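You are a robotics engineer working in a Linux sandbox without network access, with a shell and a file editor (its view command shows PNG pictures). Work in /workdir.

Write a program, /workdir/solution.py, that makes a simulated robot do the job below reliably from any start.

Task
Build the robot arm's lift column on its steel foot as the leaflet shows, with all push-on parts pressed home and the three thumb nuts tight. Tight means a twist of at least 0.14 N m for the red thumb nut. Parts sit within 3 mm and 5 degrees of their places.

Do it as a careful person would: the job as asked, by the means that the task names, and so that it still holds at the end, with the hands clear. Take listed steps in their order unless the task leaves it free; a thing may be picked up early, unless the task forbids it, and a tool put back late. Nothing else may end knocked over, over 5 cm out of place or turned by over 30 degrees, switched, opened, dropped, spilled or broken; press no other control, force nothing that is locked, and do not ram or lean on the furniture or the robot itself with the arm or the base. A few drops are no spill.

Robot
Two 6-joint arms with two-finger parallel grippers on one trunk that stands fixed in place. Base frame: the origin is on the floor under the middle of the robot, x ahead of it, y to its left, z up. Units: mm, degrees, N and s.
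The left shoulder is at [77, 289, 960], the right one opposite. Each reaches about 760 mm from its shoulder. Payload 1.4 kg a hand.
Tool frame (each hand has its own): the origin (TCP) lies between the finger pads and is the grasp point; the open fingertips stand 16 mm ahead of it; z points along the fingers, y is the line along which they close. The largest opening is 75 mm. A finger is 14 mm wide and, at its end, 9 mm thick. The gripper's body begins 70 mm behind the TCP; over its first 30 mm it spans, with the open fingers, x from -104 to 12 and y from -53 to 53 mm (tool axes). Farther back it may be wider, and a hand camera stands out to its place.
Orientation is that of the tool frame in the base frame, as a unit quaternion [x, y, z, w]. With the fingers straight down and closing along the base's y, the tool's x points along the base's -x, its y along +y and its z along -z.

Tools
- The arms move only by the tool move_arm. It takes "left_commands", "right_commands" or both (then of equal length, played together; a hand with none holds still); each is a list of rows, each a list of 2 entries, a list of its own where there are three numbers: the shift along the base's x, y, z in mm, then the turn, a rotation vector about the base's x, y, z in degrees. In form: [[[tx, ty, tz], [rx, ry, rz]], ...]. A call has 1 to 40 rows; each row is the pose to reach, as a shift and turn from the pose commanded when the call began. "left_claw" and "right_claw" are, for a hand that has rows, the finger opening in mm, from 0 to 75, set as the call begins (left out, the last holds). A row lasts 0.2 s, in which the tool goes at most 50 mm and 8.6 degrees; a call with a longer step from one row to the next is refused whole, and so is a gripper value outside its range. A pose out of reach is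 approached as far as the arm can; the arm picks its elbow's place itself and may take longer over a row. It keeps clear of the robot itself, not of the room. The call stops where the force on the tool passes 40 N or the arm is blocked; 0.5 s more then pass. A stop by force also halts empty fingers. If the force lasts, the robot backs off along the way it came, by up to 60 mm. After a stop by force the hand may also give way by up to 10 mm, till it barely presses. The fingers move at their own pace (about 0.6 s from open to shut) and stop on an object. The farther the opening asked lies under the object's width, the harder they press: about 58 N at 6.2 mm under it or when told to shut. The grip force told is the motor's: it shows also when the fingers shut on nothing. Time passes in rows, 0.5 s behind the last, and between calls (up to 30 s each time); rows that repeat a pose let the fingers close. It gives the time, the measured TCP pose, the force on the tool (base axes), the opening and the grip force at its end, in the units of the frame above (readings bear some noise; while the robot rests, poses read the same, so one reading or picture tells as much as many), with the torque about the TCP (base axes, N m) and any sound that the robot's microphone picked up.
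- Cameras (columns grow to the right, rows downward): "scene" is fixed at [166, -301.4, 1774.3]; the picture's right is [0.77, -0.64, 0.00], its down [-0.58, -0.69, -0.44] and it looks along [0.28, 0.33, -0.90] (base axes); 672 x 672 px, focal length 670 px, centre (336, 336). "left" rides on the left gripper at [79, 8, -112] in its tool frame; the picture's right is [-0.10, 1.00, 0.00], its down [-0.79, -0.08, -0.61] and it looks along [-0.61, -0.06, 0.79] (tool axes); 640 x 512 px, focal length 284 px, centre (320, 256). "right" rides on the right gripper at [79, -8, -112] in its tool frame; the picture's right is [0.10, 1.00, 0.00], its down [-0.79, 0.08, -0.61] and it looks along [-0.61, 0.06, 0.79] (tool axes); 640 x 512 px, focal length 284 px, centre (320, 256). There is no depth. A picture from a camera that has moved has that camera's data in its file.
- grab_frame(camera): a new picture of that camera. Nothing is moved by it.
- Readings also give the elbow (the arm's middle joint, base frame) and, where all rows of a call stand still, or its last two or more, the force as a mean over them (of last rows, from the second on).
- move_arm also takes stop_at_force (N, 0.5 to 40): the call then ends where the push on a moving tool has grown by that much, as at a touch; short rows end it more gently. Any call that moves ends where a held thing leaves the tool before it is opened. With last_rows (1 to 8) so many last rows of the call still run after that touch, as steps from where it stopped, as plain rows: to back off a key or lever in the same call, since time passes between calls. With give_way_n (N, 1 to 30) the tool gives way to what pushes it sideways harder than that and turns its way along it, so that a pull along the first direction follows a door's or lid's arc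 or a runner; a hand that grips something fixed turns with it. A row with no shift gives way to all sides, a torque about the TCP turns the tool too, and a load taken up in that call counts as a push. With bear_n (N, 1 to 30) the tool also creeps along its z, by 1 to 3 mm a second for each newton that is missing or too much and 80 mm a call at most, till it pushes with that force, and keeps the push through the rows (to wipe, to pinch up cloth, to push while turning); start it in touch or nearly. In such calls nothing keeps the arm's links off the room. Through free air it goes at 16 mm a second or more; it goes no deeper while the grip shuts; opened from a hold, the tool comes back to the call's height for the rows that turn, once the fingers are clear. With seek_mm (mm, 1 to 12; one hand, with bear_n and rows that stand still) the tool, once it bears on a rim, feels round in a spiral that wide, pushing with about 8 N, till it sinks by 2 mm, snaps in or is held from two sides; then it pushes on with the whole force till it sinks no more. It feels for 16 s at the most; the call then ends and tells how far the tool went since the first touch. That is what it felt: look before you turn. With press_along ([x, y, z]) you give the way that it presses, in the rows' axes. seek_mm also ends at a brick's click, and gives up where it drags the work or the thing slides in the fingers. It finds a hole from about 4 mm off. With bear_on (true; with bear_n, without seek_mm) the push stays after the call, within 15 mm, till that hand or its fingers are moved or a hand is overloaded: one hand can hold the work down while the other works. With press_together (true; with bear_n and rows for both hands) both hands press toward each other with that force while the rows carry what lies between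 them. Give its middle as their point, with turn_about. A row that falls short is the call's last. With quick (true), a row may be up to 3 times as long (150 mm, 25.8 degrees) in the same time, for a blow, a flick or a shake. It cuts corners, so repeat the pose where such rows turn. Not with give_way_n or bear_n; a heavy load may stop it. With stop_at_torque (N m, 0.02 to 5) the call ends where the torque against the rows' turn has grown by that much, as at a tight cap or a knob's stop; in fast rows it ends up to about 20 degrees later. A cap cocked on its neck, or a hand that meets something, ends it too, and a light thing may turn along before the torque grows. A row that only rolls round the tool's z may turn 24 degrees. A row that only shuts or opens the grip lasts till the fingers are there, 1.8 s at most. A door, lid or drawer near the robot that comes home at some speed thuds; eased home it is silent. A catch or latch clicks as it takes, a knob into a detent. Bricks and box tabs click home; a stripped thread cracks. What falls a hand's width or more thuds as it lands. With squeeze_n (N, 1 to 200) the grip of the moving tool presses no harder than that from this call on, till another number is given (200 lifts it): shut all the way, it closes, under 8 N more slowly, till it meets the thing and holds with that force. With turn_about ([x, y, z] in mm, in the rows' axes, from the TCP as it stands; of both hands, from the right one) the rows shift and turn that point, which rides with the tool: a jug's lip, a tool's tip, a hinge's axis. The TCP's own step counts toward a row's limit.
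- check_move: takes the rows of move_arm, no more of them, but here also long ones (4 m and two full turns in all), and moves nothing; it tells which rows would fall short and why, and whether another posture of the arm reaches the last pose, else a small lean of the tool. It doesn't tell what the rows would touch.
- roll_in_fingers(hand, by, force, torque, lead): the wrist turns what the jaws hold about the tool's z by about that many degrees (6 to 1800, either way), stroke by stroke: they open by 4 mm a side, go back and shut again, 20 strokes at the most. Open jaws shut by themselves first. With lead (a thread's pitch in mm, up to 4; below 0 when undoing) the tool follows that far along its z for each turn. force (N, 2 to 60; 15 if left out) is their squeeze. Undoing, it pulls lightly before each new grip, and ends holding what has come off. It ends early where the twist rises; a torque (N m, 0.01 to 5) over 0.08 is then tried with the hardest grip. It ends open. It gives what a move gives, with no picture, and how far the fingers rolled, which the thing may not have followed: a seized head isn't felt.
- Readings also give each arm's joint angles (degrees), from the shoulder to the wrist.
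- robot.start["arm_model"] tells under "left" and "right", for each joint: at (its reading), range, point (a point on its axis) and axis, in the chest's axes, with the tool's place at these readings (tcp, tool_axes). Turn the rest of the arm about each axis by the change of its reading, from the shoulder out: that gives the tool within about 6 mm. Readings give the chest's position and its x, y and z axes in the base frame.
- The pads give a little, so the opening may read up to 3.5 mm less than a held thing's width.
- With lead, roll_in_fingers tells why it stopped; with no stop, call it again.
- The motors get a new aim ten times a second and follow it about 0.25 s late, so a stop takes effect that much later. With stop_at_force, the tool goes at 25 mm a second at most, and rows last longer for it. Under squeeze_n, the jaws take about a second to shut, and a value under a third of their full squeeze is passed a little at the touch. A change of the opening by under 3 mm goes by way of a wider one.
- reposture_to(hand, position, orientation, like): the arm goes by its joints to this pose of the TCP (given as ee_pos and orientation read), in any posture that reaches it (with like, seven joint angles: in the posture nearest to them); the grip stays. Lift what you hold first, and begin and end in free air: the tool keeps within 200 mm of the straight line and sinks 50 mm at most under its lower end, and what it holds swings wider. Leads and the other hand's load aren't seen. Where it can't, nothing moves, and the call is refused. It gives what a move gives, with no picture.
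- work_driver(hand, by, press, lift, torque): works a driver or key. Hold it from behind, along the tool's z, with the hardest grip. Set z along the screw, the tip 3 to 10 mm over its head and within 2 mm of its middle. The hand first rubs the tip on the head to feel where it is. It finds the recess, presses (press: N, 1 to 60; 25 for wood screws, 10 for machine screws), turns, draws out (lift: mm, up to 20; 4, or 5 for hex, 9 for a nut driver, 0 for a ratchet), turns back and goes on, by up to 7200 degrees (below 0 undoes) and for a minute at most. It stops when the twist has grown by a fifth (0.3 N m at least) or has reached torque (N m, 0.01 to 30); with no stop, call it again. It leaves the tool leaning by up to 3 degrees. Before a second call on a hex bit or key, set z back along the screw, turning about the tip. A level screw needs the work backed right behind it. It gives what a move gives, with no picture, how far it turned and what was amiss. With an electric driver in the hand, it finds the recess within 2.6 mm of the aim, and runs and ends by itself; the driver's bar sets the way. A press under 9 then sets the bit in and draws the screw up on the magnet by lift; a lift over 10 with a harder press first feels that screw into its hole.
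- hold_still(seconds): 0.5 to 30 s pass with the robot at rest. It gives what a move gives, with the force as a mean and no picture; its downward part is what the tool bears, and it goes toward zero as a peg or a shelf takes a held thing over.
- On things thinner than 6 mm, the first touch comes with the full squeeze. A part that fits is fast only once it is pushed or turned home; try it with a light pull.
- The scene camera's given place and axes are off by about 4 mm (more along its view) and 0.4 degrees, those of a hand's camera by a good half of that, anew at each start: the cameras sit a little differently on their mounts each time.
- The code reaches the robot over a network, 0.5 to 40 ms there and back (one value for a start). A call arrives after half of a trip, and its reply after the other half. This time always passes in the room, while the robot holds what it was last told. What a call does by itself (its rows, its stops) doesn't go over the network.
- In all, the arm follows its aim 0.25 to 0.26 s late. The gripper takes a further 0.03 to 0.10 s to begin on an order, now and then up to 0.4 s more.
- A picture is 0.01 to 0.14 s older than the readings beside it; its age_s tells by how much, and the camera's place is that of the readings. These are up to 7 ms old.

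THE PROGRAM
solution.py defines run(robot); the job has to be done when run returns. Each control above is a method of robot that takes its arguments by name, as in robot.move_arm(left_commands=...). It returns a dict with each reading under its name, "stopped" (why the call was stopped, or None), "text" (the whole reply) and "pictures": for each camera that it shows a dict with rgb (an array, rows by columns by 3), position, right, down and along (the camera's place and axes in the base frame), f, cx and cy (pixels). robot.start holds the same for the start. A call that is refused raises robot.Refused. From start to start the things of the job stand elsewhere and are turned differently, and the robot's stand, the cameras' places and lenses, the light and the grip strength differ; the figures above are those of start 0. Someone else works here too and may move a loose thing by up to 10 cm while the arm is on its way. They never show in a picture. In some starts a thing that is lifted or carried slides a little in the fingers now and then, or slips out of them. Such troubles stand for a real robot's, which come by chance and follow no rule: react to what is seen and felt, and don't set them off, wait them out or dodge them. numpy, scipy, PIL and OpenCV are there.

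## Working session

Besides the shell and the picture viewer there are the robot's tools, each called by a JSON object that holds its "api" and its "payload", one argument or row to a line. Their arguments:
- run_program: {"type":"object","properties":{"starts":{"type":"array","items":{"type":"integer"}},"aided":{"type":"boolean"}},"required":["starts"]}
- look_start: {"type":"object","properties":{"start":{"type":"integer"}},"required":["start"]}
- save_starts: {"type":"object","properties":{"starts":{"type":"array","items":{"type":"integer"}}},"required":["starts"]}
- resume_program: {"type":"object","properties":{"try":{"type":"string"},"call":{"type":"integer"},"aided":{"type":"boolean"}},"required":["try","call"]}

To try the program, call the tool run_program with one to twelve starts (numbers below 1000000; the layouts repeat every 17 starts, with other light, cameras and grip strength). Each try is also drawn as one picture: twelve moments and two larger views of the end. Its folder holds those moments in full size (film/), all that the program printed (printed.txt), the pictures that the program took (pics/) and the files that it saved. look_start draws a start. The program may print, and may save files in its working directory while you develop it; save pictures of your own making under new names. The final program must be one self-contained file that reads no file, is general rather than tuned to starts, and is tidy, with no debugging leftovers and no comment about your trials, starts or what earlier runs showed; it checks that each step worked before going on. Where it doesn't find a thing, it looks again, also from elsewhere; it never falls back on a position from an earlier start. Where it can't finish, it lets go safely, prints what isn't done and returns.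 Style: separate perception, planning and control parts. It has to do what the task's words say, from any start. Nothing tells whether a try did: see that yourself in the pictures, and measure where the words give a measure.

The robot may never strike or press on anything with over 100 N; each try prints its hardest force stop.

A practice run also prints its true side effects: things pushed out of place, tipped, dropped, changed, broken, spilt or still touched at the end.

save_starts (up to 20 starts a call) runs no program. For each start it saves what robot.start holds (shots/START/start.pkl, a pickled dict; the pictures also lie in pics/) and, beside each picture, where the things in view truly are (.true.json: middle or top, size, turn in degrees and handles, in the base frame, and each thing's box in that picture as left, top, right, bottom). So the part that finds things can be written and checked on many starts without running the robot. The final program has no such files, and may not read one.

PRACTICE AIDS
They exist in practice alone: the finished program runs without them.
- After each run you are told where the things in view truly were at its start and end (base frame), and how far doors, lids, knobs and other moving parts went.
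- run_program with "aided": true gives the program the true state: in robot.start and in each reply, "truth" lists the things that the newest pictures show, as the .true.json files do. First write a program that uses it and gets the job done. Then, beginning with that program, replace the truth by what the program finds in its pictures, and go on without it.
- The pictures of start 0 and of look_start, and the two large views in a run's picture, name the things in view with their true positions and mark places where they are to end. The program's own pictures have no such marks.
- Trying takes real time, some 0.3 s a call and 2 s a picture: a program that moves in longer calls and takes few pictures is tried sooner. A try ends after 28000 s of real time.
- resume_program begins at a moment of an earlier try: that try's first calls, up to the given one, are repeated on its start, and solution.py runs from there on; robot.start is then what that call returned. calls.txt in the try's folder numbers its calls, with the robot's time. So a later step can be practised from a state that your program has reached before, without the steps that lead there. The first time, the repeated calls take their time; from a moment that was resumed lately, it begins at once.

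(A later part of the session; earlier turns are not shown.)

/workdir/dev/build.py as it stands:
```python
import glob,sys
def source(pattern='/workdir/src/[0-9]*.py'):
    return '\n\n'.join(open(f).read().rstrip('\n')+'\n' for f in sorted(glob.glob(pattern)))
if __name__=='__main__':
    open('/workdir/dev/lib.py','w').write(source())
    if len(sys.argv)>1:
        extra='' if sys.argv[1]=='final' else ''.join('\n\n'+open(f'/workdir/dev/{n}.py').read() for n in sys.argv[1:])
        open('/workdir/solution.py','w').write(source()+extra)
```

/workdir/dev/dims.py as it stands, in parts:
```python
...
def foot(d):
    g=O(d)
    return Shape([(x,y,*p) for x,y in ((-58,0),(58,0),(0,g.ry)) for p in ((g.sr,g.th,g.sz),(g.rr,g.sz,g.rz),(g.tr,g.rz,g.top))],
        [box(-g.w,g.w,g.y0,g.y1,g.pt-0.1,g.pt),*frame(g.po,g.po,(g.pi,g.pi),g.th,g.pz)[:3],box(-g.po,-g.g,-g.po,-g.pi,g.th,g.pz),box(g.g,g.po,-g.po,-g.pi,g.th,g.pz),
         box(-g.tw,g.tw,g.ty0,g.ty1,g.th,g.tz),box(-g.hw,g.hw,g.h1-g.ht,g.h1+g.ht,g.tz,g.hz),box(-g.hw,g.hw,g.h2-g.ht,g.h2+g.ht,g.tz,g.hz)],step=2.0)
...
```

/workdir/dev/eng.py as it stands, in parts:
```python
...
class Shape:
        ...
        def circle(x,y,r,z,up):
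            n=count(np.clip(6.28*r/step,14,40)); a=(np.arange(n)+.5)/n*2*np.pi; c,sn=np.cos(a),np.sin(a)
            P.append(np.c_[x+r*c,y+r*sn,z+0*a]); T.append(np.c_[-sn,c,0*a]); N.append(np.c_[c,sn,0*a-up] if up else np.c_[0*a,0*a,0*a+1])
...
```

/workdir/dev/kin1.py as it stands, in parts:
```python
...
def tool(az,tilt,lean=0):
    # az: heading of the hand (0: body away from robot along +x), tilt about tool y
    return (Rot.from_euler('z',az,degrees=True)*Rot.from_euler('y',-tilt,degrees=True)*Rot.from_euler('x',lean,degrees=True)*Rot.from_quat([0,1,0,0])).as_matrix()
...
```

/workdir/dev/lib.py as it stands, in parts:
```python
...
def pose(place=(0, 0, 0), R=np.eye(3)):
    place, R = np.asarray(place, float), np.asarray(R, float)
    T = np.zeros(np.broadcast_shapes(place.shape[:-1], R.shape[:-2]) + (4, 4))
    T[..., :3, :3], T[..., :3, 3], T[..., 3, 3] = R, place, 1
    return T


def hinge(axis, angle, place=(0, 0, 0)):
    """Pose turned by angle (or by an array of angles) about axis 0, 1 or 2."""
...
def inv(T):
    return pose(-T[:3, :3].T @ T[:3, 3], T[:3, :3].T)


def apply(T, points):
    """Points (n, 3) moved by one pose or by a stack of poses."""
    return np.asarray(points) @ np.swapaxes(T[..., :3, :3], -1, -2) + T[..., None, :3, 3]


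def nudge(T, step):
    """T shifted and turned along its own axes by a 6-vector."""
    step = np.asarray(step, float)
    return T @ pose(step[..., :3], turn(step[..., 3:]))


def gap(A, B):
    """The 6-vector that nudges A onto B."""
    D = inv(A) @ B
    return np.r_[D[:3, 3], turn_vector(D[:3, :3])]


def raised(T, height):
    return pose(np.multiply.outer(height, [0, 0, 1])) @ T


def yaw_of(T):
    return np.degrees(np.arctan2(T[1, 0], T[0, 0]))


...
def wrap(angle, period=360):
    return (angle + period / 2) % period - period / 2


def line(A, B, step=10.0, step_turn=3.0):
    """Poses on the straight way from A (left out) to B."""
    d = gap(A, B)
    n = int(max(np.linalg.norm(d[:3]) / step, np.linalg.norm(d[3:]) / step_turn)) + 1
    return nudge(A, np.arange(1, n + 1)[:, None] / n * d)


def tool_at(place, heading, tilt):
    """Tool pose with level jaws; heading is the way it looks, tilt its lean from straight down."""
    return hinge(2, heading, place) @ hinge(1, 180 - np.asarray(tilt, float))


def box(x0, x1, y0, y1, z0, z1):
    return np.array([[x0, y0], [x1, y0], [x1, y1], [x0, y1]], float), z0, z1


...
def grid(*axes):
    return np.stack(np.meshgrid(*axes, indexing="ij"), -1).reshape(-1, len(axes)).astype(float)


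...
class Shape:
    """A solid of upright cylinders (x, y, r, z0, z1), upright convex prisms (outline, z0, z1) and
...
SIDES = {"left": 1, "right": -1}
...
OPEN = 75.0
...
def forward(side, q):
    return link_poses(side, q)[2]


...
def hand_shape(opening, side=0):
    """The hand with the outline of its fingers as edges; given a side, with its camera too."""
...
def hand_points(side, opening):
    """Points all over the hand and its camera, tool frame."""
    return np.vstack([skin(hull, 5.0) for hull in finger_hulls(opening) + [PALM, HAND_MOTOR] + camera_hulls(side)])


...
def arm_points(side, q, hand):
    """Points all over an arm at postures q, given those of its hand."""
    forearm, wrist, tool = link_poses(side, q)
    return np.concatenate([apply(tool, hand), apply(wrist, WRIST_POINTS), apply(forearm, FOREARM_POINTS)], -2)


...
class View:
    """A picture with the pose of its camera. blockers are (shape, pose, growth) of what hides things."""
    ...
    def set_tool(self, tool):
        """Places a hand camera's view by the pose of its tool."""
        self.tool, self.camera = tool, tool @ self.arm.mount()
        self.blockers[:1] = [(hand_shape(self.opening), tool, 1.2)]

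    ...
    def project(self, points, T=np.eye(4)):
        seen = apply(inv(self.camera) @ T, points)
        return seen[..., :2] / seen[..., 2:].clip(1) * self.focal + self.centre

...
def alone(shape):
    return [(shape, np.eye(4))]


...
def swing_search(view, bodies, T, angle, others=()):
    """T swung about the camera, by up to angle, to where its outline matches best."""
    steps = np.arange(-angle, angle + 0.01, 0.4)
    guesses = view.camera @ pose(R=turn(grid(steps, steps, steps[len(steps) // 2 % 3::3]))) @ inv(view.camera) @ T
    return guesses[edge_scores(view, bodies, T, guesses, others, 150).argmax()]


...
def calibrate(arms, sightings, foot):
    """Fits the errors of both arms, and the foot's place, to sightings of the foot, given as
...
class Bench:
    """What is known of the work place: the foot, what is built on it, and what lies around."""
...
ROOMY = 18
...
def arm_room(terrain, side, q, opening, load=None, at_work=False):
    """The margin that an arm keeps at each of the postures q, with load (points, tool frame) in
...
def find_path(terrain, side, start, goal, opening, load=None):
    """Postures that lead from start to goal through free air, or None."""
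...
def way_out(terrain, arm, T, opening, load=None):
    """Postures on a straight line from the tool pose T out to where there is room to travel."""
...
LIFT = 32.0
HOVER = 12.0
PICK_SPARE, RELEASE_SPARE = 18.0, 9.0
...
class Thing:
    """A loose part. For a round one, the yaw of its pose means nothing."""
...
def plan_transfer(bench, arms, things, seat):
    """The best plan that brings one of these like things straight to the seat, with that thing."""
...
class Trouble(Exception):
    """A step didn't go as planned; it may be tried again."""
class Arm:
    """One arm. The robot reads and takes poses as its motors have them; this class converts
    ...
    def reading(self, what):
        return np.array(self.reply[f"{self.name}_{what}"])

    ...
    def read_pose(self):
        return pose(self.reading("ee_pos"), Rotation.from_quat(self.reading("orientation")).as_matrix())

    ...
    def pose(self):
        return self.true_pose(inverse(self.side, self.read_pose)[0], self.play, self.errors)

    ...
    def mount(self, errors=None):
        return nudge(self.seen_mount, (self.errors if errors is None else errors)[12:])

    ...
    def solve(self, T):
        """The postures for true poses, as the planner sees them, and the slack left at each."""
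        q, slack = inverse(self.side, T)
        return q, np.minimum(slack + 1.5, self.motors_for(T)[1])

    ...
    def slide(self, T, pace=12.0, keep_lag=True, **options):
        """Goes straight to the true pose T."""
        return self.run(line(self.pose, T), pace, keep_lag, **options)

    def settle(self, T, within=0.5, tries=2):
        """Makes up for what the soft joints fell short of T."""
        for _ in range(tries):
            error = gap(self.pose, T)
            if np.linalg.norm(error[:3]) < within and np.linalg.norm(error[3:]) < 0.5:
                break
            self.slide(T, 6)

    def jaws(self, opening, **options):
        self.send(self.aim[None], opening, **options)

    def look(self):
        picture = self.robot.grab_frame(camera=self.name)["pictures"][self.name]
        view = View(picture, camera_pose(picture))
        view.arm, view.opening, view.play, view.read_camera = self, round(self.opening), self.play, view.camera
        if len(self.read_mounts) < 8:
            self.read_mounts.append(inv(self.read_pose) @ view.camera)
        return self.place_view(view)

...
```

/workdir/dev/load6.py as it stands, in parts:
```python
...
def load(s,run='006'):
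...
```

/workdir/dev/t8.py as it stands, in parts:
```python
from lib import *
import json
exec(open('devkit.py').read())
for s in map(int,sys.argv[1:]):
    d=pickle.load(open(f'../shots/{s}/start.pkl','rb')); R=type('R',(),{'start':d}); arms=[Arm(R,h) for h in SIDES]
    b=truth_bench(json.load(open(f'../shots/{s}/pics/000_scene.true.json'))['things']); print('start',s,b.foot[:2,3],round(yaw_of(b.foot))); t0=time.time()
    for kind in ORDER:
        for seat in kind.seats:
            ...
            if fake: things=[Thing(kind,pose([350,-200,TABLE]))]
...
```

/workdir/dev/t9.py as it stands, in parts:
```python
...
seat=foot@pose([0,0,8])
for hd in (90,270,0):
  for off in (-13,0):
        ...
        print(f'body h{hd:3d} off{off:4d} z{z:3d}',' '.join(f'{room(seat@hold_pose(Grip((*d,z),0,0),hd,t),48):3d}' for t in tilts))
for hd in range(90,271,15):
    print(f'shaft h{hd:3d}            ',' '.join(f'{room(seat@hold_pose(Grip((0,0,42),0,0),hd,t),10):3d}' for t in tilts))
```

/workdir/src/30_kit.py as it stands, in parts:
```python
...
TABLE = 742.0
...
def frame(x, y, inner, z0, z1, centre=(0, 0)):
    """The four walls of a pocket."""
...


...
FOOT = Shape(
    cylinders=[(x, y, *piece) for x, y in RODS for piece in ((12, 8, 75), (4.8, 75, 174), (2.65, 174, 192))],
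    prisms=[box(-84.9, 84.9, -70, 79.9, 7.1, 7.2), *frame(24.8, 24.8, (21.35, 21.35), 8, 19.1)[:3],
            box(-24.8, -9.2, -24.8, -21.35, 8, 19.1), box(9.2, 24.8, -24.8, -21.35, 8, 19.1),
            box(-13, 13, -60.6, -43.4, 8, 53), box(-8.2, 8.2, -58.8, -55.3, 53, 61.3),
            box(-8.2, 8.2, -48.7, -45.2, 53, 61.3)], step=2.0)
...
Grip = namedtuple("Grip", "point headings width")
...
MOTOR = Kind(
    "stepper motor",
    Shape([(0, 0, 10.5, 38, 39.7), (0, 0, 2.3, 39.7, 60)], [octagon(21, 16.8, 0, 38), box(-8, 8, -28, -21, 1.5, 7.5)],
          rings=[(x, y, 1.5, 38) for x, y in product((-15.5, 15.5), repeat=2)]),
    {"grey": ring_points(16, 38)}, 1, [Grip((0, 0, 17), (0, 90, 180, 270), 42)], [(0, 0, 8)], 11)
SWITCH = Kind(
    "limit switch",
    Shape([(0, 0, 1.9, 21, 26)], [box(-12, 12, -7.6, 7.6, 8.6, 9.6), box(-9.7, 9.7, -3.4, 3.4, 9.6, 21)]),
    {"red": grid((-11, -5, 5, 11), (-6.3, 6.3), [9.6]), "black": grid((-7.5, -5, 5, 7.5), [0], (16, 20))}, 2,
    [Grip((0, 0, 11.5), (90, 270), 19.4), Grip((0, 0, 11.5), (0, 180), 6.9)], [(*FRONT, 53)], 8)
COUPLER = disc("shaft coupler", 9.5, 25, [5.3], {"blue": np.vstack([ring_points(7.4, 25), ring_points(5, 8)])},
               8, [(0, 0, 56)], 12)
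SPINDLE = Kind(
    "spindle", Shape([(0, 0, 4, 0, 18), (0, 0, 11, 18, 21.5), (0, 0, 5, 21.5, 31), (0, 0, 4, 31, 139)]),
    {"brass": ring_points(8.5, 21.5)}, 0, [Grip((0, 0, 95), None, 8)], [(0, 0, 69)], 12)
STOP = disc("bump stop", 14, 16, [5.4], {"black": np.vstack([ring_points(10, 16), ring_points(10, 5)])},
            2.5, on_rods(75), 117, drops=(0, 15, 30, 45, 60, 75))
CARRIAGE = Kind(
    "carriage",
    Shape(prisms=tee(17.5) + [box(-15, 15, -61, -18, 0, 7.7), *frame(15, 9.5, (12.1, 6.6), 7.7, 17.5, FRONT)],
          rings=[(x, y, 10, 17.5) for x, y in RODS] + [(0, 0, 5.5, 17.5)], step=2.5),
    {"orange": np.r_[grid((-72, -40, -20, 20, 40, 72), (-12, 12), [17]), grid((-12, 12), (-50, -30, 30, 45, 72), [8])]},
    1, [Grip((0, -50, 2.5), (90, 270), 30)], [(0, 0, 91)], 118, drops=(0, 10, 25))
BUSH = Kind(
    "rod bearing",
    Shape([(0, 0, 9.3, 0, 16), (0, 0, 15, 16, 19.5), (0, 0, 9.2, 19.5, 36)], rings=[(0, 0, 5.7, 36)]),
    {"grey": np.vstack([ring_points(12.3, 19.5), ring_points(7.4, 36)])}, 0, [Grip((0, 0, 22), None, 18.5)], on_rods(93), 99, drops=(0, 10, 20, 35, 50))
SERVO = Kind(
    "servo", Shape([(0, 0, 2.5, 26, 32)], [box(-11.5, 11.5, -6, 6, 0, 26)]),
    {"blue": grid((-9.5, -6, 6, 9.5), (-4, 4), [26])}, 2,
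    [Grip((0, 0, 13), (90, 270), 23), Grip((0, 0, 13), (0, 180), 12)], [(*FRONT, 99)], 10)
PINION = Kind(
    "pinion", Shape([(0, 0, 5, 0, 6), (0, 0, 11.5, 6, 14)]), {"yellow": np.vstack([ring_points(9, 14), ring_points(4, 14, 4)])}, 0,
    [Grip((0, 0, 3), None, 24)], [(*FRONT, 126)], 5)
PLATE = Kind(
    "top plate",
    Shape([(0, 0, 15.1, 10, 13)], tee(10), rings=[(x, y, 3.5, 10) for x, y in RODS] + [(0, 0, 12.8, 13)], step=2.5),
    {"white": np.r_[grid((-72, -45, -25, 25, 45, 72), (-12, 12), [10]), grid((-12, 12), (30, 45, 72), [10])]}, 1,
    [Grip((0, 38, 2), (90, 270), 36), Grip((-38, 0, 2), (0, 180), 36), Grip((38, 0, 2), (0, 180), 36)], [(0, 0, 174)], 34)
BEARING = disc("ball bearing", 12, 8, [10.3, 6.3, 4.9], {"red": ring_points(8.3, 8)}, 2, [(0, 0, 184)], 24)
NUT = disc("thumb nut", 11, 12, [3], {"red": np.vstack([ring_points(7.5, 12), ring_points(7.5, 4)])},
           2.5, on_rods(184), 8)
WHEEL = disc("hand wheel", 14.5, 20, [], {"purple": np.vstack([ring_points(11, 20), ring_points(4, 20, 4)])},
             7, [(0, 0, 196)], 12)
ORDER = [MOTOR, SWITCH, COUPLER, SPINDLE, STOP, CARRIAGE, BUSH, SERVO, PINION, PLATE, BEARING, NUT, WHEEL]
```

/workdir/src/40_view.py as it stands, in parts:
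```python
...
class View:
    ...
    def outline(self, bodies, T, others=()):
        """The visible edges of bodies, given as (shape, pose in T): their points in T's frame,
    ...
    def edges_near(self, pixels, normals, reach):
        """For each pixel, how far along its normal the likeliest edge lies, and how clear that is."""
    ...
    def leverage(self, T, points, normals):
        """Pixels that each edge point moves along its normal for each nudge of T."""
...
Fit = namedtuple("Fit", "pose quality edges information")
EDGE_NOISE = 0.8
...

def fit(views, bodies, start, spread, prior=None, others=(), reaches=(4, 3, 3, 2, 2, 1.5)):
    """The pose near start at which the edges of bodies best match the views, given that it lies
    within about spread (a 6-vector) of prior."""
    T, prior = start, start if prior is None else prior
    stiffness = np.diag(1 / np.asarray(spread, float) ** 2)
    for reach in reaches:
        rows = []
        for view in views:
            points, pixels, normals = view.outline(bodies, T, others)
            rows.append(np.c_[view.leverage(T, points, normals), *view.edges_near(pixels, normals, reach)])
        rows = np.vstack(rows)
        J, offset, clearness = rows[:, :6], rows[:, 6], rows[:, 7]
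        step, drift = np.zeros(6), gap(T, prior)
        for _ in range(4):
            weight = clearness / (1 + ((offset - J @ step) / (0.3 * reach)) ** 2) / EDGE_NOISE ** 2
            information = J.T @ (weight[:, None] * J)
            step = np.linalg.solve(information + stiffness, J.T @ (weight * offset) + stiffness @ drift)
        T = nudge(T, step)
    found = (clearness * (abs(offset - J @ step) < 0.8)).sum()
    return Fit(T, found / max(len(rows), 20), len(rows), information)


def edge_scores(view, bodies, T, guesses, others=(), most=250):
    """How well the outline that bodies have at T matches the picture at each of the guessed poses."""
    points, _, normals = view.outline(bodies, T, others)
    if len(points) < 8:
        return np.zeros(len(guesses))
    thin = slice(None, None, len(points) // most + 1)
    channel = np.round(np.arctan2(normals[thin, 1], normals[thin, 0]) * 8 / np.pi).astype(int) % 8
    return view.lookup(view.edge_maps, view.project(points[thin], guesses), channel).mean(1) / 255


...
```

```bash
cd /workdir; python - <<'E'
import re
p='src/40_view.py'; s=open(p).read()
old=s[s.index('def fit(views'):s.index('def edge_scores')]
new='''def fit(views, bodies, start, spread, prior=None, others=(), reaches=(4, 3, 3, 2, 2, 1.5), pivot=np.eye(4), near=1e4):
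    """The pose near start at which the edges of bodies best match the views, given that it lies
    within about spread (a nudge at pivot) of prior. Edges within near of the pivot count most."""
    T, prior = start @ pivot, (start if prior is None else prior) @ pivot
    bodies = [(shape, inv(pivot) @ local) for shape, local in bodies]
    stiffness = np.diag(1 / np.asarray(spread, float) ** 2)
    for reach in reaches:
        rows = []
        for view in views:
            points, pixels, normals = view.outline(bodies, T, others)
            rows.append(np.c_[view.leverage(T, points, normals), *view.edges_near(pixels, normals, reach),
                              1 + (points ** 2).sum(1) / near ** 2])
        rows = np.vstack(rows)
        J, (offset, clearness, remoteness) = rows[:, :6], rows[:, 6:].T
        step, drift = np.zeros(6), gap(T, prior)
        for _ in range(4):
            weight = clearness / (1 + ((offset - J @ step) / (0.3 * reach)) ** 2) / EDGE_NOISE ** 2 / remoteness
            information = J.T @ (weight[:, None] * J)
            step = np.linalg.solve(information + stiffness, J.T @ (weight * offset) + stiffness @ drift)
        T = nudge(T, step)
    found = (clearness * (abs(offset - J @ step) < 0.8)).sum()
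    return Fit(T @ inv(pivot), found / max(len(rows), 20), len(rows), information)


'''
open(p,'w').write(s.replace(old,new))
p='src/30_kit.py'; s=open(p).read()
s=s.replace('''1, [Grip((0, 0, 17), (0, 90, 180, 270), 42)], [(0, 0, 8)], 11)''','''1,
    [Grip((0, -7, 20), (90,), 42), Grip((0, 0, 42), (80, 90, 100, 243, 247, 251, 289, 293, 297), 4.6)], [(0, 0, 8)], 11)''')
s=s.replace('''2, [(0, 0, 184)], 24)''','''2, [(0, 0, 184)], 24, drops=(0, 3))''')
open(p,'w').write(s)
E
cd dev; python build.py; sed -i 's/for hd in range(90,271,15)/for hd in range(236,262,2)/; s/for hd in (90,270,0)/for hd in ()/' t9.py; python t9.py
```

```text
                       -25 -20 -15 -10  -5   0   5  10  15  20  25  30  35  40  45  50  55  60
shaft h236               0   0   0   0   0   0   0   0   0   0  -1  -1  -1  -1  -1  -1  -1  -1
shaft h238               0   0   0   0   0   2   2   0   0   0  -1  -1  -1  -1  -1  -1  -1  -1
shaft h240               2   2   2   2   2   2   2   2   2   2  -1  -1  -1  -1  -1  -1  -1  -1
shaft h242               2   2   2   2   2   2   2   2   2   2  -1  -1  -1  -1  -1  -1  -1  -1
shaft h244               4   2   4   2   4   2   2   4   2   2  -1  -1  -1  -1  -1  -1  -1  -1
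shaft h246               4   4   4   4   4   4   4   4   4   4  -1  -1  -1  -1  -1  -1  -1  -1
shaft h248               4   6   4   4   4   4   2   2   2   4  -1  -1  -1  -1  -1  -1  -1  -1
shaft h250               6   6   6   2   2   4   2   2   2   2   0  -1  -1  -1  -1  -1  -1  -1
shaft h252               6   4   4   2   2   2   0   0   0   0   0  -1  -1  -1  -1  -1  -1  -1
shaft h254               6   4   2   0   0   0  -1  -1  -1  -1  -1  -1  -1  -1  -1  -1  -1  -1
shaft h256               9   4   0  -1  -1  -1  -1  -1  -1  -1  -1  -1  -1  -1  -1  -1  -1  -1
shaft h258               9   4  -1  -1  -1  -1  -1  -1  -1  -1  -1  -1  -1  -1  -1  -1  -1  -1
shaft h260               9   4  -1  -1  -1  -1  -1  -1  -1  -1  -1  -1  -1  -1  -1  -1  -1  -1
```

```bash
cd /workdir; sed -i 's/(80, 90, 100, 243, 247, 251, 289, 293, 297)/(78, 90, 102, 246, 294)/' src/30_kit.py
cat > src/49_sight.py <<'E'
def anchor(view, bench, place, others=()):
    """Corrects a view's pose by the column's edges, above all by those near a place of the foot's frame."""
    result = fit([view], bench.built, bench.foot, [2, 2, 2, 0.4, 0.4, 0.4], others=others, pivot=pose(place), near=70)
    if result.quality > 0.3:
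        view.set_tool(bench.foot @ inv(result.pose) @ view.tool)
    return result


def grip_frame(kind, hold):
    """A frame in a held part: on the line between the pads, upright, with y along that line."""
    return hinge(2, yaw_of(hold) + 180, apply(hold, [(0, 0, 10)])[0])


def fit_held(views, bench, kind, hold, part, spread=(2, 0.4, 1.5, 0.4, 2, 1)):
    """The pose of a held part that is expected at part."""
    spread = np.multiply(spread, [1, 1, 1, 1, 1, 1 if kind.symmetry else 1e-3])
    others = [(shape, T, 0.5) for shape, T in bench.bodies()]
    return fit(views, alone(kind.shape), part, spread, others=others, pivot=grip_frame(kind, hold))
E
cat > src/58_vantage.py <<'E'
# ======================================================================================
# Planning: where to look from
# ======================================================================================

def viewpoint(arm, target, azimuth, elevation, distance, above=12, aside=0):
    """Tool poses whose camera looks at target along azimuth and elevation (downward), and has it
    about so many degrees above and aside of the picture's middle."""
    T = tool_at((0, 0, 0), azimuth + aside, 52 - elevation + above)
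    sight = (hinge(2, azimuth) @ hinge(1, elevation))[..., :3, 0]
    return pose(target - np.asarray(distance)[..., None] * sight - T[..., :3, :3] @ arm.mount()[:3, 3], T[..., :3, :3])


def vantage(terrain, arm, kind, part, blockers, weights):
    """The tool pose from which an arm's camera best tells where a part is, or None. weights is
    what is known of the part's place without it (3 x 3, base frame)."""
    target = apply(part, [(0, 0, min(kind.height / 2, 12))])[0]
    options = grid(np.arange(-160, 161, 20), (18, 32, 48), (190, 240, 300), (0, 20), (-24, 0, 24))
    tools = viewpoint(arm, target, *options.T)
    q, slack = arm.solve(tools)
    options, tools, q = options[slack > 5], tools[slack > 5], q[slack > 5]
    roomy = arm_room(terrain, arm.side, q, OPEN) >= ROOMY if len(q) else []
    best, tried = (np.inf, None), set()
    for option, T in sorted(zip(options[roomy].tolist(), tools[roomy]), key=lambda pair: (pair[0][2], abs(pair[0][4]))):
        if tuple(option[:2]) in tried:
            continue
        tried.add(tuple(option[:2]))
        view = View(arm.robot.start["pictures"][arm.name], T @ arm.mount(), [(hand_shape(OPEN), T, 3)])
        points, _, normals = view.outline(alone(kind.shape), part, blockers)
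        pull = view.leverage(part, points, normals)[:, :3] @ part[:3, :3].T
        doubt = np.trace(np.linalg.inv(pull.T @ pull * 20 / (len(pull) + 40) + weights))
        if doubt < best[0] and len(pull) > 12:
            best = (doubt, T)
    return best[1]
E
cat > src/75_hands.py <<'E'
class Hands:
    """Both arms at the bench: moves that keep clear of what is on it, and of each other."""

    def __init__(self, robot, arms, bench):
        self.robot, self.arms, self.bench = robot, arms, bench

    def partner(self, arm):
        return self.arms[arm is self.arms[0]]

    def terrain(self, arm, without=None):
        other = self.partner(arm)
        hand = hand_points(other.side, round(other.opening))[::3]
        hand = hand if other.load is None else np.vstack([hand, other.cargo])
        return self.bench.terrain(without, arm_points(other.side, other.posture, hand))

    def travel(self, arm, T, opening=None):
        """Takes the tool to T, and sets the opening on the way."""
        terrain, first = self.terrain(arm), arm.opening
        last = first if opening is None else opening
        out = way_out(terrain, arm, arm.pose, first, arm.cargo)
        back = way_out(terrain, arm, T, last, arm.cargo)[::-1]
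        between = find_path(terrain, arm.side, out[-1], back[0], max(first, last), arm.cargo)
        if between is None:
            raise Trouble("no free way")
        legs = [(out, 18), (between, 38), (back, 16)]
        for part, claw in [(legs, None)] if opening is None else [(legs[:1], None), (legs[1:], opening)]:
            postures = np.vstack([leg for leg, _ in part])
            if len(postures) > 1:
                pace = np.concatenate([np.full(len(leg), pace) for leg, pace in part])
                cut = arm.run(forward(arm.side, postures), pace, claw=claw)
                if cut:
                    raise Trouble(f"the {arm.name} arm was stopped: {cut}")

    def park(self, arm):
        T = tool_at((270, 470 * arm.side, 1020), 39 * arm.side, 10)
        if np.linalg.norm(arm.pose[:3, 3] - T[:3, 3]) > 30:
            self.travel(arm, T, None if arm.load else OPEN)

    def observe(self, arm, kind, part, weights):
        """Brings the other arm to where it best sees a part; returns that arm, or None."""
        other = self.partner(arm)
        blockers = [(shape, T, 0.5) for shape, T in self.bench.bodies()]
        blockers.append((hand_shape(round(arm.opening), arm.side), arm.pose, 1.0))
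        T = vantage(self.terrain(other), other, kind, part, blockers, weights)
        if T is None:
            return None
        self.travel(other, T)
        return other
E
cat > dev/devkit.py <<'E'
import sys, pickle, time, traceback, json
np.set_printoptions(precision=2,suppress=True,linewidth=190)
LEAF=Shape(prisms=[box(t*0.5,200,-215,215,0,t*0.866+12) for t in range(0,300,12)])
CUP=Shape([(0,0,8,0,22)],[box(-20,20,-27,27,0,4)])
class Spy:
    def __init__(s,robot):
        s.robot=robot; s.start=robot.start; s.Refused=robot.Refused; s.n=0; s.clock=0; s.truth=robot.start.get('truth',[]); s.calls=[]
    def __getattr__(s,name):
        def call(**kw):
            s.n+=1; r=getattr(s.robot,name)(**kw); s.clock=r.get('clock',s.clock); s.last=r; s.truth=r.get('truth',s.truth)
            return r
        return call
def truth_pose(t,oy=0): return hinge(2,t.get('yaw',0),(*t['centre'][:2],TABLE))@pose([0,oy,0])
def azimuth(side,p): return np.degrees(np.arctan2(p[1]-300*side,p[0]-60))
def draw(view,items,scale=3,crop=None,color=(255,0,255)):
    x0,y0,x1,y1=crop or (0,0,view.rgb.shape[1],view.rgb.shape[0])
    im=cv2.resize(view.rgb[y0:y1,x0:x1],None,fx=scale,fy=scale,interpolation=cv2.INTER_CUBIC)
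    for i,(sh,T) in enumerate(items):
        _,uv,_=view.outline(alone(sh),T,[(a,b,0) for a,b in items[:i]+items[i+1:]])
        for u in uv: cv2.circle(im,(int(round(((u[0]-x0+.5)*scale-.5)*8)),int(round(((u[1]-y0+.5)*scale-.5)*8))),5,color if i==0 else (0,255,255),-1,cv2.LINE_AA,3)
    return im
def around(view,p,half):
    u=np.round(view.project(np.array([p],float))[0]).astype(int); h,w=view.rgb.shape[:2]
    x=int(np.clip(u[0]-half,0,w-2*half)); y=int(np.clip(u[1]-half,0,h-2*half)); return (x,y,x+2*half,y+2*half)
NAMES={'stepper motor':(MOTOR,3.5),'orange carriage':(CARRIAGE,-7),'white top plate':(PLATE,-29),'blue micro servo':(SERVO,0),'limit switch module':(SWITCH,0),'red-sealed ball bearing':(BEARING,0),
 'black bump stop':(STOP,0),'blue shaft coupler':(COUPLER,0),'yellow pinion':(PINION,0),'flanged rod bearing':(BUSH,0),'threaded spindle':(SPINDLE,0),'purple hand wheel':(WHEEL,0),'red thumb nut':(NUT,0)}
KINDS={k.name:k for k in ORDER}
def truth_add(b,truth):
    for t in truth:
        if t['name'] in NAMES:
            k,oy=NAMES[t['name']]; T=raised(truth_pose(t,oy),4*(k is SPINDLE))
            if t['foot_top_z'][0]<750 and np.linalg.norm(T[:2,3]-b.foot[:2,3])>70 and not any(x.kind is k and np.linalg.norm(x.pose[:2,3]-T[:2,3])<10 for x in b.loose): b.loose.append(Thing(k,T))
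def truth_bench(truth):
    tr={t['name']:t for t in truth}; b=Bench(truth_pose(tr['column foot'],-5)); sp=tr['threaded spindle']['centre']
    b.fixtures=[(LEAF,pose([sp[0]+66,sp[1]+60,TABLE])),(CUP,pose([sp[0],sp[1],TABLE])),(Shape(prisms=[box(0,900,-790,sp[1]-400,0,235)]),pose([0,0,TABLE]))]
    truth_add(b,truth); return b
import io
class Pk(pickle.Pickler):
    def persistent_id(s,o):
        if isinstance(o,Spy): return ('robot',)
        if isinstance(o,Kind): return ('kind',o.name)
        if isinstance(o,Shape):
            for k in ORDER:
                if k.shape is o: return ('shape',k.name)
            if o is FOOT: return ('foot',)
def save_state(path,obj):
    with open(path,'wb') as f: Pk(f).dump(obj)
def load_state(path,robot=None):
    class U(pickle.Unpickler):
        def persistent_load(s,p): return robot if p[0]=='robot' else FOOT if p[0]=='foot' else KINDS[p[1]] if p[0]=='kind' else KINDS[p[1]].shape
        def find_class(s,m,n): return globals()[n] if n in globals() and isinstance(globals()[n],type) and m.split('.')[0] not in ('numpy','builtins','collections') else super().find_class(m,n)
    return U(open(path,'rb')).load()
def freeze(v):
    return dict(rgb=v.rgb,f=v.focal,centre=v.centre,camera=v.camera,tool=v.tool,opening=v.opening,side=v.arm.side)
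def thaw(d):
    v=View(dict(rgb=d['rgb'],f=d['f'],cx=d['centre'][0]+.5,cy=d['centre'][1]+.5),d['camera'],[(hand_shape(d['opening']),d['tool'],1.2)]); v.tool=d['tool']; v.side=d['side']; v.opening=d['opening']; return v
def truth_setup(robot):
    arms=[Arm(robot,h) for h in SIDES]; b=truth_bench(robot.start['truth']); H=Hands(robot,arms,b); S=[]
    H.park(arms[1])
    for a in arms:
        az=azimuth(a.side,b.foot[:3,3]); ter=H.terrain(a); n=0
        for dh,el,dist,above,aside in ((0,55,300,12,0),(40,45,280,12,-15),(75,55,300,0,0),(20,25,260,12,10),(-20,25,260,5,-10),(-75,55,300,0,0),(-40,45,280,12,15),(0,75,300,20,0),(0,40,230,0,25)):
            T=viewpoint(a,b.foot[:3,3]+[0,0,90],az+dh,el,dist,above,aside); q,sl=a.solve(T)
            if sl<3 or arm_room(ter,a.side,q,75)[0]<24: continue
            H.travel(a,T); v=a.look(); truth_add(b,robot.truth)
            f=fit([v],alone(FOOT),swing_search(v,alone(FOOT),b.foot,6),[30,30,30,10,10,10],reaches=(8,6,6,4,4,3,3,2,2,1.5))
            print(a.name,dh,el,round(f.quality,2),f.edges,gap(b.foot,f.pose))
            if f.quality>0.5: S.append((v,inv(v.camera)@f.pose,f.information))
        H.park(a)
    f2,res=calibrate(arms,S,b.foot); print('foot',gap(b.foot,f2)); print(res)
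    for a in arms: print(a.errors)
    for t in b.loose: t.pose=f2@inv(b.foot)@t.pose
    b.foot=f2
    return H
E
cat > dev/exp3.py <<'E'
def keep(tag,views,items):
    global KEPT
    KEPT+=1
    pickle.dump(dict(tag=tag,views=[freeze(v) for v in views],items=[(n,T) for n,T in items]),open(f'k{KEPT:03d}_{tag}.pkl','wb'))
KEPT=0
def tell(arm,tag=''):
    print(f'   {tag} call {arm.robot.n} t{arm.robot.clock:.0f} pos',arm.pose[:3,3],'lag',arm.read_pose[:3,3]-arm.aim[:3,3],'F',arm.reading('contact_force'),'T',arm.reading('wrist_torque'),'w',arm.opening,arm.reply['stopped'] or '',[v for k,v in arm.reply.items() if 'sound' in k or 'heard' in k])
def pick(H,plan,thing):
    arm,kind=plan.arm,thing.kind; b=H.bench; H.park(H.partner(arm))
    part=thing.pose@hinge(2,plan.pick_turn)
    H.travel(arm,raised(part@plan.hold,LIFT),min(plan.grip.width+PICK_SPARE,OPEN))
    v=arm.look(); f=fit([v],alone(kind.shape),part,[2,2,1.5,.3,.3,2 if kind.symmetry else .001],others=[(s,T,.5) for s,T in b.bodies(thing)],reaches=(7,5,4,3,2,2,1.5))
    print(' pick fit',round(f.quality,2),f.edges,gap(part,f.pose)); keep('pick',[v],[(kind.name,f.pose)])
    T=f.pose@plan.hold
    arm.run(np.array([raised(T,LIFT*.7),raised(T,4),T]),10,stop_at_force=15); arm.settle(T); tell(arm,'down')
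    hold=inv(f.pose)@arm.pose
    arm.jaws(0); tell(arm,'shut')
    b.loose.remove(thing); arm.load=(kind.shape,inv(hold))
    arm.slide(raised(arm.pose,LIFT),12,False); tell(arm,'lifted')
    return hold
def measure(H,arm,other,kind,hold,place,tag):
    b=H.bench; part=arm.pose@arm.load[1]; views=[]
    for a in [arm]+[other]*bool(other):
        v=a.look(); t0=v.tool
        if a is other: v.blockers.append((hand_shape(round(arm.opening),arm.side),views[0].tool,1.5))
        f=anchor(v,b,place,[(kind.shape,part,1.5)]); print('  anchor',a.name,round(f.quality,2),f.edges,v.tool[:3,3]-t0[:3,3]); views.append(v)
        if a is arm: part=v.tool@arm.load[1]
    f1=fit_held(views[:1],b,kind,hold,part); f=fit_held(views,b,kind,hold,part)
    print('  held',round(f1.quality,2),f1.edges,gap(part,f1.pose),'both',round(f.quality,2),f.edges,gap(part,f.pose))
    arm.load=(kind.shape,inv(views[0].tool)@f.pose); keep(tag,views,[(kind.name,f.pose)])
    return f.pose,views
def aim_for(arm,kind,seen,goal):
    if not kind.symmetry: goal=goal@hinge(2,yaw_of(inv(goal)@seen))
    return goal@inv(seen)@arm.pose
def truth_of(H,kind):
    out=[]
    for t in H.robot.truth:
        if t['name'] in NAMES and NAMES[t['name']][0] is kind and np.linalg.norm(np.array(t['centre'][:2])-H.bench.foot[:2,3])<80:
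            out.append((apply(inv(H.bench.foot),[truth_pose(t,NAMES[t['name']][1])[:3,3]])[0][:2].round(1).tolist(),[z-TABLE for z in t['foot_top_z']],t['yaw'],t['tilt']))
    return out
def place(H,plan,kind,hold,seat):
    arm,b=plan.arm,H.bench; goal=plan.goal
    H.travel(arm,raised(goal@hold,kind.entry+HOVER))
    sight=arm.pose[:3,3]-(arm.pose@arm.mount())[:3,3]; sight/=np.linalg.norm(sight)
    other=H.observe(arm,kind,raised(goal,kind.entry+4),np.eye(3)*30-29*np.outer(sight,sight))
    focus=np.add(seat,[0,0,kind.entry])
    for h in (4,3):
        seen,views=measure(H,arm,other,kind,hold,focus,'hover'); print('  off',gap(b.foot@pose(seat),seen))
        T=aim_for(arm,kind,seen,raised(goal,kind.entry+h)); arm.slide(T,6); arm.settle(T,.4); tell(arm,'aligned')
    T=raised(T,-kind.entry-3); F0=arm.reading('contact_force'); z=kind.entry+3
    while z>plan.drop-25*(plan.drop==0):
        z=max(z-(2 if z<12+plan.drop or z>kind.entry-8 else 12),plan.drop-25*(plan.drop==0))
        arm.slide(raised(T,z),6,False); tell(arm,f'z{z:.0f} at {arm.pose[2,3]-T[2,3]:.1f}')
        if abs(arm.reading('contact_force')[2]-F0[2])>22 or arm.reply['stopped']: break
    seen,views=measure(H,arm,other,kind,hold,seat,'down'); print('  off',gap(b.foot@pose(seat),seen),'truth',truth_of(H,kind))
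    arm.slide(raised(T,max(z,arm.pose[2,3]-T[2,3]+0.5)),6,False); tell(arm,'eased')
    arm.jaws(plan.grip.width+RELEASE_SPARE); arm.load=None; tell(arm,'open')
    arm.slide(raised(arm.pose,min(25,kind.entry+HOVER-plan.drop)),10,False); tell(arm,'up')
    views=[a.look() for a in [arm]+[other]*bool(other)]
    for v in views: anchor(v,b,seat,[(kind.shape,goal,1.5)])
    keep('done',views,[(kind.name,goal)]); print('  truth',truth_of(H,kind))
    b.built.append((kind.shape,inv(b.foot)@goal))
    if other: H.park(other)
STEPS=[(k,s) for k in ORDER for s in k.seats]
def run(robot):
    sys.stdout=open('log.txt','w',buffering=1); robot=Spy(robot)
    cfg=json.load(open('/workdir/dev/cfg.json'))
    if cfg.get('state'):
        H,robot.n=load_state(cfg['state'],robot)
        for a in H.arms: a.reply=robot.start if 'left_ee_pos' in robot.start else a.reply
    else: H=truth_setup(robot)
    for i in cfg['steps']:
        kind,seat=STEPS[i]; save_state(f'state{i}.pkl',(H,robot.n)); print('==',i,kind.name,seat,'call',robot.n,'t',robot.clock)
        try:
            things=[t for t in H.bench.loose if t.kind is kind]
            plan,thing,places=plan_transfer(H.bench,H.arms,things,H.bench.foot@pose(seat))
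            if not plan: print('NO PLAN'); continue
            print(' plan',plan.arm.name,'merit',round(plan.merit),'tilt',plan.tilt,'grip',plan.grip.width,'drop',plan.drop,'heading',round(wrap(yaw_of(plan.goal@plan.hold)-180)))
            hold=pick(H,plan,thing); place(H,plan,kind,hold,seat)
        except Exception: traceback.print_exc(file=sys.stdout); break
    else: save_state(f'state{i+1}.pkl',(H,robot.n)); print('== end call',robot.n)
E
cd dev; python build.py; (timeout 550 python t8.py 0 2 5 1 4 6 > ../tmp/a.txt 2>&1 &) ; timeout 550 python t8.py 3 9 11 7 8 10 | cut -c1-110; sleep 10; cat ../tmp/a.txt | cut -c1-110
```

```text
start 3 [281.01  44.26] -93
  stepper :l m26 t0 h-159 d0;  limit sw:r m22 t-15 h87 d0;  shaft co:r m19 t0 h147 d0;  spindle:r m33 t8 h63 d
start 9 [348.   173.91] -89
  stepper :l m30 t45 h-11 d0;  limit sw:r m16 t32 h91 d0;  shaft co:l m30 t39 h-5 d0;  spindle:l m33 t8 h-29 d
start 11 [349.04  34.11] 12
  stepper :r m5 t39 h114 d0;  limit sw:r m30 t-15 h-78 d0;  shaft co:r m29 t39 h96 d0;  spindle:r m32 t24 h48 
start 7 [462.01  21.35] -94
  stepper : NONE [('r', 45, 8, 13), ('l', 45, -4, 13)];  limit sw:r m31 t16 h-4 d0;  shaft co:r m30 t39 h2 d0;
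start 8 [443.  60.] -90
  stepper :l m30 t45 h-12 d0;  limit sw:r m31 t8 h0 d0;  shaft co:r m30 t39 h6 d0;  spindle:r m32 t39 h42 d0; 
start 10 [343.  10.] -90
  stepper :l m30 t45 h-12 d0;  limit sw:r m31 t8 h0 d0;  shaft co:l m30 t39 h-6 d0;  spindle:r m33 t16 h42 d0;
start 0 [461.     5.83] -88
  stepper : NONE [('r', 45, 14, 13), ('l', 45, -10, 13)];  limit sw:r m32 t8 h2 d0;  shaft co:r m30 t39 h8 d0;
start 2 [502.01   8.74] -87
  stepper :l m22 t39 h15 d0;  limit sw:r m17 t45 h93 d0;  shaft co:r m30 t39 h9 d0;  spindle:r m31 t45 h33 d0;
start 5 [382.99 -65.65] 94
  stepper :r m27 t0 h28 d0;  limit sw:r m24 t32 h94 d0;  shaft co:r m29 t-15 h-14 d0;  spindle:r m32 t24 h34 d
start 1 [347.01 -16.26] -87
  stepper :l m29 t45 h-9 d0;  limit sw:l m31 t8 h3 d0;  shaft co:l m30 t39 h-3 d0;  spindle:r m33 t16 h45 d0; 
start 4 [347.   -31.83] -92
  stepper :l m28 t45 h-14 d0;  limit sw:r m30 t16 h-2 d0;  shaft co:r m30 t39 h4 d0;  spindle:r m33 t16 h40 d0
start 6 [400. 110.] -90
  stepper : NONE [('l', 45, -12, 13), ('l', 45, 0, 13)];  limit sw:r m30 t16 h0 d0;  shaft co:r m30 t39 h6 d0;
```

```bash
cd /workdir/dev; echo '{"steps":[0,1,2,3]}' > cfg.json; python build.py devkit exp3
```

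```text
(no output)
```

{"api": "run_program", "payload": {
  "starts": [10,5],
  "aided": true
}}

```text
start 10: the program crashed; ended at 51 s after 23 calls; force stops 0; side effects: none; picture: runs/007_start10/film.png
truly, at the start (base frame, mm): column foot middle [348.0, 10.0, 838.0], turned -90.0 degrees; stepper motor middle [481.0, 181.0, 772.0], turned -96.0 degrees; orange carriage middle [300.0, 227.0, 751.0], turned -79.0 degrees; blue micro servo middle [468.0, 68.0, 758.0], turned 80.0 degrees; white top plate middle [570.0, 306.0, 749.0], turned 4.0 degrees; red-sealed ball bearing middle [516.0, -95.0, 746.0], turned 104.0 degrees; black bump stop middle [422.0, 180.0, 750.0], turned -178.0 degrees; flanged rod bearing middle [429.0, -126.0, 760.0], turned 47.0 degrees; black bump stop middle [364.0, -120.0, 750.0], turned 176.0 degrees; flanged rod bearing middle [408.0, -196.0, 760.0], turned 87.0 degrees; black bump stop middle [518.0, -296.0, 750.0], turned 144.0 degrees; flanged rod bearing middle [280.0, -229.0, 760.0], turned -116.0 degrees; blue shaft coupler middle [310.0, -154.0, 754.0], turned 158.0 degrees; threaded spindle middle [493.0, -45.0, 815.0], turned -90.0 degrees; limit switch module middle [474.0, -203.0, 755.0], turned -8.0 degrees; yellow pinion middle [239.0, -73.0, 749.0], turned 36.0 degrees
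truly, at the end (base frame, mm): column foot middle [348.0, 10.0, 838.0], turned -90.0 degrees; stepper motor middle [481.0, 181.0, 772.0], turned -96.0 degrees; orange carriage middle [300.0, 227.0, 751.0], turned -79.0 degrees; blue micro servo middle [468.0, 68.0, 758.0], turned 80.0 degrees; white top plate middle [570.0, 306.0, 749.0], turned 4.0 degrees; red-sealed ball bearing middle [516.0, -95.0, 746.0], turned 104.0 degrees; black bump stop middle [422.0, 180.0, 750.0], turned -178.0 degrees; flanged rod bearing middle [429.0, -126.0, 760.0], turned 47.0 degrees; black bump stop middle [364.0, -120.0, 750.0], turned 176.0 degrees; flanged rod bearing middle [408.0, -196.0, 760.0], turned 87.0 degrees; black bump stop middle [518.0, -296.0, 750.0], turned 144.0 degrees; flanged rod bearing middle [280.0, -229.0, 760.0], turned -116.0 degrees; blue shaft coupler middle [310.0, -154.0, 754.0], turned 158.0 degrees; threaded spindle middle [493.0, -45.0, 815.0], turned -90.0 degrees; limit switch module middle [474.0, -203.0, 755.0], turned -8.0 degrees; yellow pinion middle [239.0, -73.0, 749.0], turned 36.0 degrees
Traceback (most recent call last):
  File "solution.py", line 1269, in run
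    kind,seat=STEPS[i]; save_state(f'state{i}.pkl',(H,robot.n)); print('==',i,kind.name,seat,'call',robot.n,'t',robot.clock)
                        ~~~~~~~~~~^^^^^^^^^^^^^^^^^^^^^^^^^^^^^
  File "solution.py", line 1167, in save_state
    with open(path,'wb') as f: Pk(f).dump(obj)
                               ~~~~~~~~~~^^^^^
_pickle.PicklingError: Can't pickle <class '<run_path>.Hands'>: import of module '<run_path>' failed

start 5: the program crashed; ended at 37 s after 17 calls; force stops 0; side effects: none; picture: runs/007_start5/film.png
truly, at the start (base frame, mm): column foot middle [378.0, -66.0, 838.0], turned 94.0 degrees; stepper motor middle [418.0, -280.0, 772.0], turned 159.0 degrees; orange carriage middle [347.0, 179.0, 751.0], turned 110.0 degrees; blue micro servo middle [488.0, -244.0, 758.0], turned -156.0 degrees; white top plate middle [519.0, 185.0, 749.0], turned -90.0 degrees; red-sealed ball bearing middle [468.0, -194.0, 746.0], turned -81.0 degrees; black bump stop middle [357.0, -355.0, 750.0], turned -6.0 degrees; flanged rod bearing middle [367.0, 52.0, 760.0], turned 176.0 degrees; black bump stop middle [547.0, -197.0, 750.0], turned 130.0 degrees; flanged rod bearing middle [550.0, -343.0, 760.0], turned -107.0 degrees; black bump stop middle [283.0, -368.0, 750.0], turned 167.0 degrees; flanged rod bearing middle [466.0, -343.0, 760.0], turned 85.0 degrees; blue shaft coupler middle [298.0, -240.0, 754.0], turned 13.0 degrees; threaded spindle middle [543.0, -95.0, 815.0], turned -90.0 degrees; limit switch module middle [357.0, -282.0, 755.0], turned 83.0 degrees; yellow pinion middle [519.0, -292.0, 749.0], turned 58.0 degrees
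truly, at the end (base frame, mm): column foot middle [378.0, -66.0, 838.0], turned 94.0 degrees; stepper motor middle [418.0, -280.0, 772.0], turned 159.0 degrees; orange carriage middle [347.0, 179.0, 751.0], turned 110.0 degrees; blue micro servo middle [488.0, -244.0, 758.0], turned -156.0 degrees; white top plate middle [519.0, 185.0, 749.0], turned -90.0 degrees; red-sealed ball bearing middle [468.0, -194.0, 746.0], turned -81.0 degrees; black bump stop middle [357.0, -355.0, 750.0], turned -6.0 degrees; flanged rod bearing middle [367.0, 52.0, 760.0], turned 176.0 degrees; black bump stop middle [547.0, -197.0, 750.0], turned 130.0 degrees; flanged rod bearing middle [550.0, -343.0, 760.0], turned -107.0 degrees; black bump stop middle [283.0, -368.0, 750.0], turned 167.0 degrees; flanged rod bearing middle [466.0, -343.0, 760.0], turned 85.0 degrees; blue shaft coupler middle [298.0, -240.0, 754.0], turned 13.0 degrees; threaded spindle middle [543.0, -95.0, 815.0], turned -90.0 degrees; limit switch module middle [357.0, -282.0, 755.0], turned 83.0 degrees; yellow pinion middle [519.0, -292.0, 749.0], turned 58.0 degrees
Traceback (most recent call last):
  File "solution.py", line 1269, in run
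    kind,seat=STEPS[i]; save_state(f'state{i}.pkl',(H,robot.n)); print('==',i,kind.name,seat,'call',robot.n,'t',robot.clock)
                        ~~~~~~~~~~^^^^^^^^^^^^^^^^^^^^^^^^^^^^^
  File "solution.py", line 1167, in save_state
    with open(path,'wb') as f: Pk(f).dump(obj)
                               ~~~~~~~~~~^^^^^
_pickle.PicklingError: Can't pickle <class '<run_path>.Hands'>: import of module '<run_path>' failed
```

```bash
cd /workdir/dev; python - <<'E'
s=open('devkit.py').read()
s=s.replace("        if isinstance(o,Spy): return ('robot',)\n","        if isinstance(o,Spy): return ('robot',)\n        if isinstance(o,type) and o.__module__==Spy.__module__: return ('class',o.__name__)\n")
s=s.replace("return robot if p[0]=='robot' else","return globals()[p[1]] if p[0]=='class' else robot if p[0]=='robot' else")
s='\n'.join(l for l in s.split('\n') if 'def find_class' not in l)
open('devkit.py','w').write(s)
E
cat > t0.py <<'E'
from lib import *
exec(open('devkit.py').read())
d=pickle.load(open(f'../shots/0/start.pkl','rb')); R=Spy(type('R',(),{'start':d,'Refused':Exception})); arms=[Arm(R,h) for h in SIDES]
b=truth_bench(json.load(open(f'../shots/0/pics/000_scene.true.json'))['things'])
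save_state('/tmp/s.pkl',(Hands(R,arms,b),3)); print(load_state('/tmp/s.pkl',R))
E
python t0.py; cat ../runs/007_start10/log.txt ../runs/007_start5/log.txt; python build.py devkit exp3
```

```text
(<lib.Hands object at 0x7f969b31f390>, 3)
left 0 55 0.59 1216 [ 5.28 -2.18 -2.45 -0.17 -0.24 -3.31]
left 40 45 0.69 1073 [ 2.4   1.45 -2.25 -0.13  0.65 -3.01]
left 75 55 0.65 1101 [ 7.74 -1.79 -3.17 -0.61 -0.81 -3.09]
left 20 25 0.58 1062 [-2.18 -3.02 -4.92 -0.2   1.74 -2.58]
left -75 55 0.66 923 [ 3.2  -5.68 -1.52 -0.94 -0.68 -3.21]
right 0 55 0.8 1188 [ 2.96 -2.8  -3.57 -1.13  0.09  0.28]
right 75 55 0.78 966 [ 1.24 -4.44 -1.88 -1.53  0.28  0.45]
right -20 25 0.79 926 [ 4.13 -2.82 -4.77 -0.93 -0.4   0.44]
right -75 55 0.72 1041 [ 2.07 -4.88 -2.63 -1.37 -0.22  0.44]
right -40 45 0.8 1127 [ 4.11 -2.02 -3.1  -0.84 -0.4   0.59]
foot [0.3  1.24 0.   0.   0.   0.21]
[1.34 1.41 1.43 1.38 1.86 2.04 0.73 0.72 1.87 1.55]
[-0.17 -0.23 -0.26  0.38  0.73  3.57  1.08  1.06  0.71  0.24 -0.02 -0.   -0.45  0.25 -0.08 -0.02 -0.07  0.03]
[ 0.36 -0.38 -0.44 -0.2  -0.53 -0.56 -1.11 -1.06 -0.49 -0.45 -0.3   0.    0.13  0.36  1.05  0.13  0.09  0.04]
left 0 55 0.79 1175 [-7.88  3.83 -0.36  0.38  1.08 -1.14]
left 20 25 0.74 968 [-5.29  4.81  1.15  0.23  0.69 -1.02]
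right 0 55 0.62 1146 [ 0.22 10.38 -4.55  2.3  -1.35 -2.48]
right 40 45 0.59 1057 [ 6.08  8.78 -0.6   2.24 -1.98 -1.97]
right 75 55 0.69 1027 [ 1.56  6.76 -1.39  1.99 -1.35 -2.62]
right 20 25 0.62 1003 [ 3.15 10.5  -4.96  2.91 -1.88 -1.33]
right -75 55 0.56 1077 [-1.19 12.5  -5.22  2.22 -0.99 -2.63]
foot [-0.86  0.84  0.    0.    0.   -0.19]
[0.61 0.63 1.87 1.72 1.68 0.97 1.35]
[-0.11  0.02 -0.09  0.96  0.49  0.94  3.01 -1.19 -0.7   0.21 -0.56 -0.   -0.06 -0.06  0.08  0.02  0.01  0.02]
[ 0.63 -0.13 -0.05 -0.87 -1.69  1.81 -2.99  1.2   0.97 -0.31 -0.31  0.    0.09  0.41 -0.3  -0.03 -0.05 -0.07]
```

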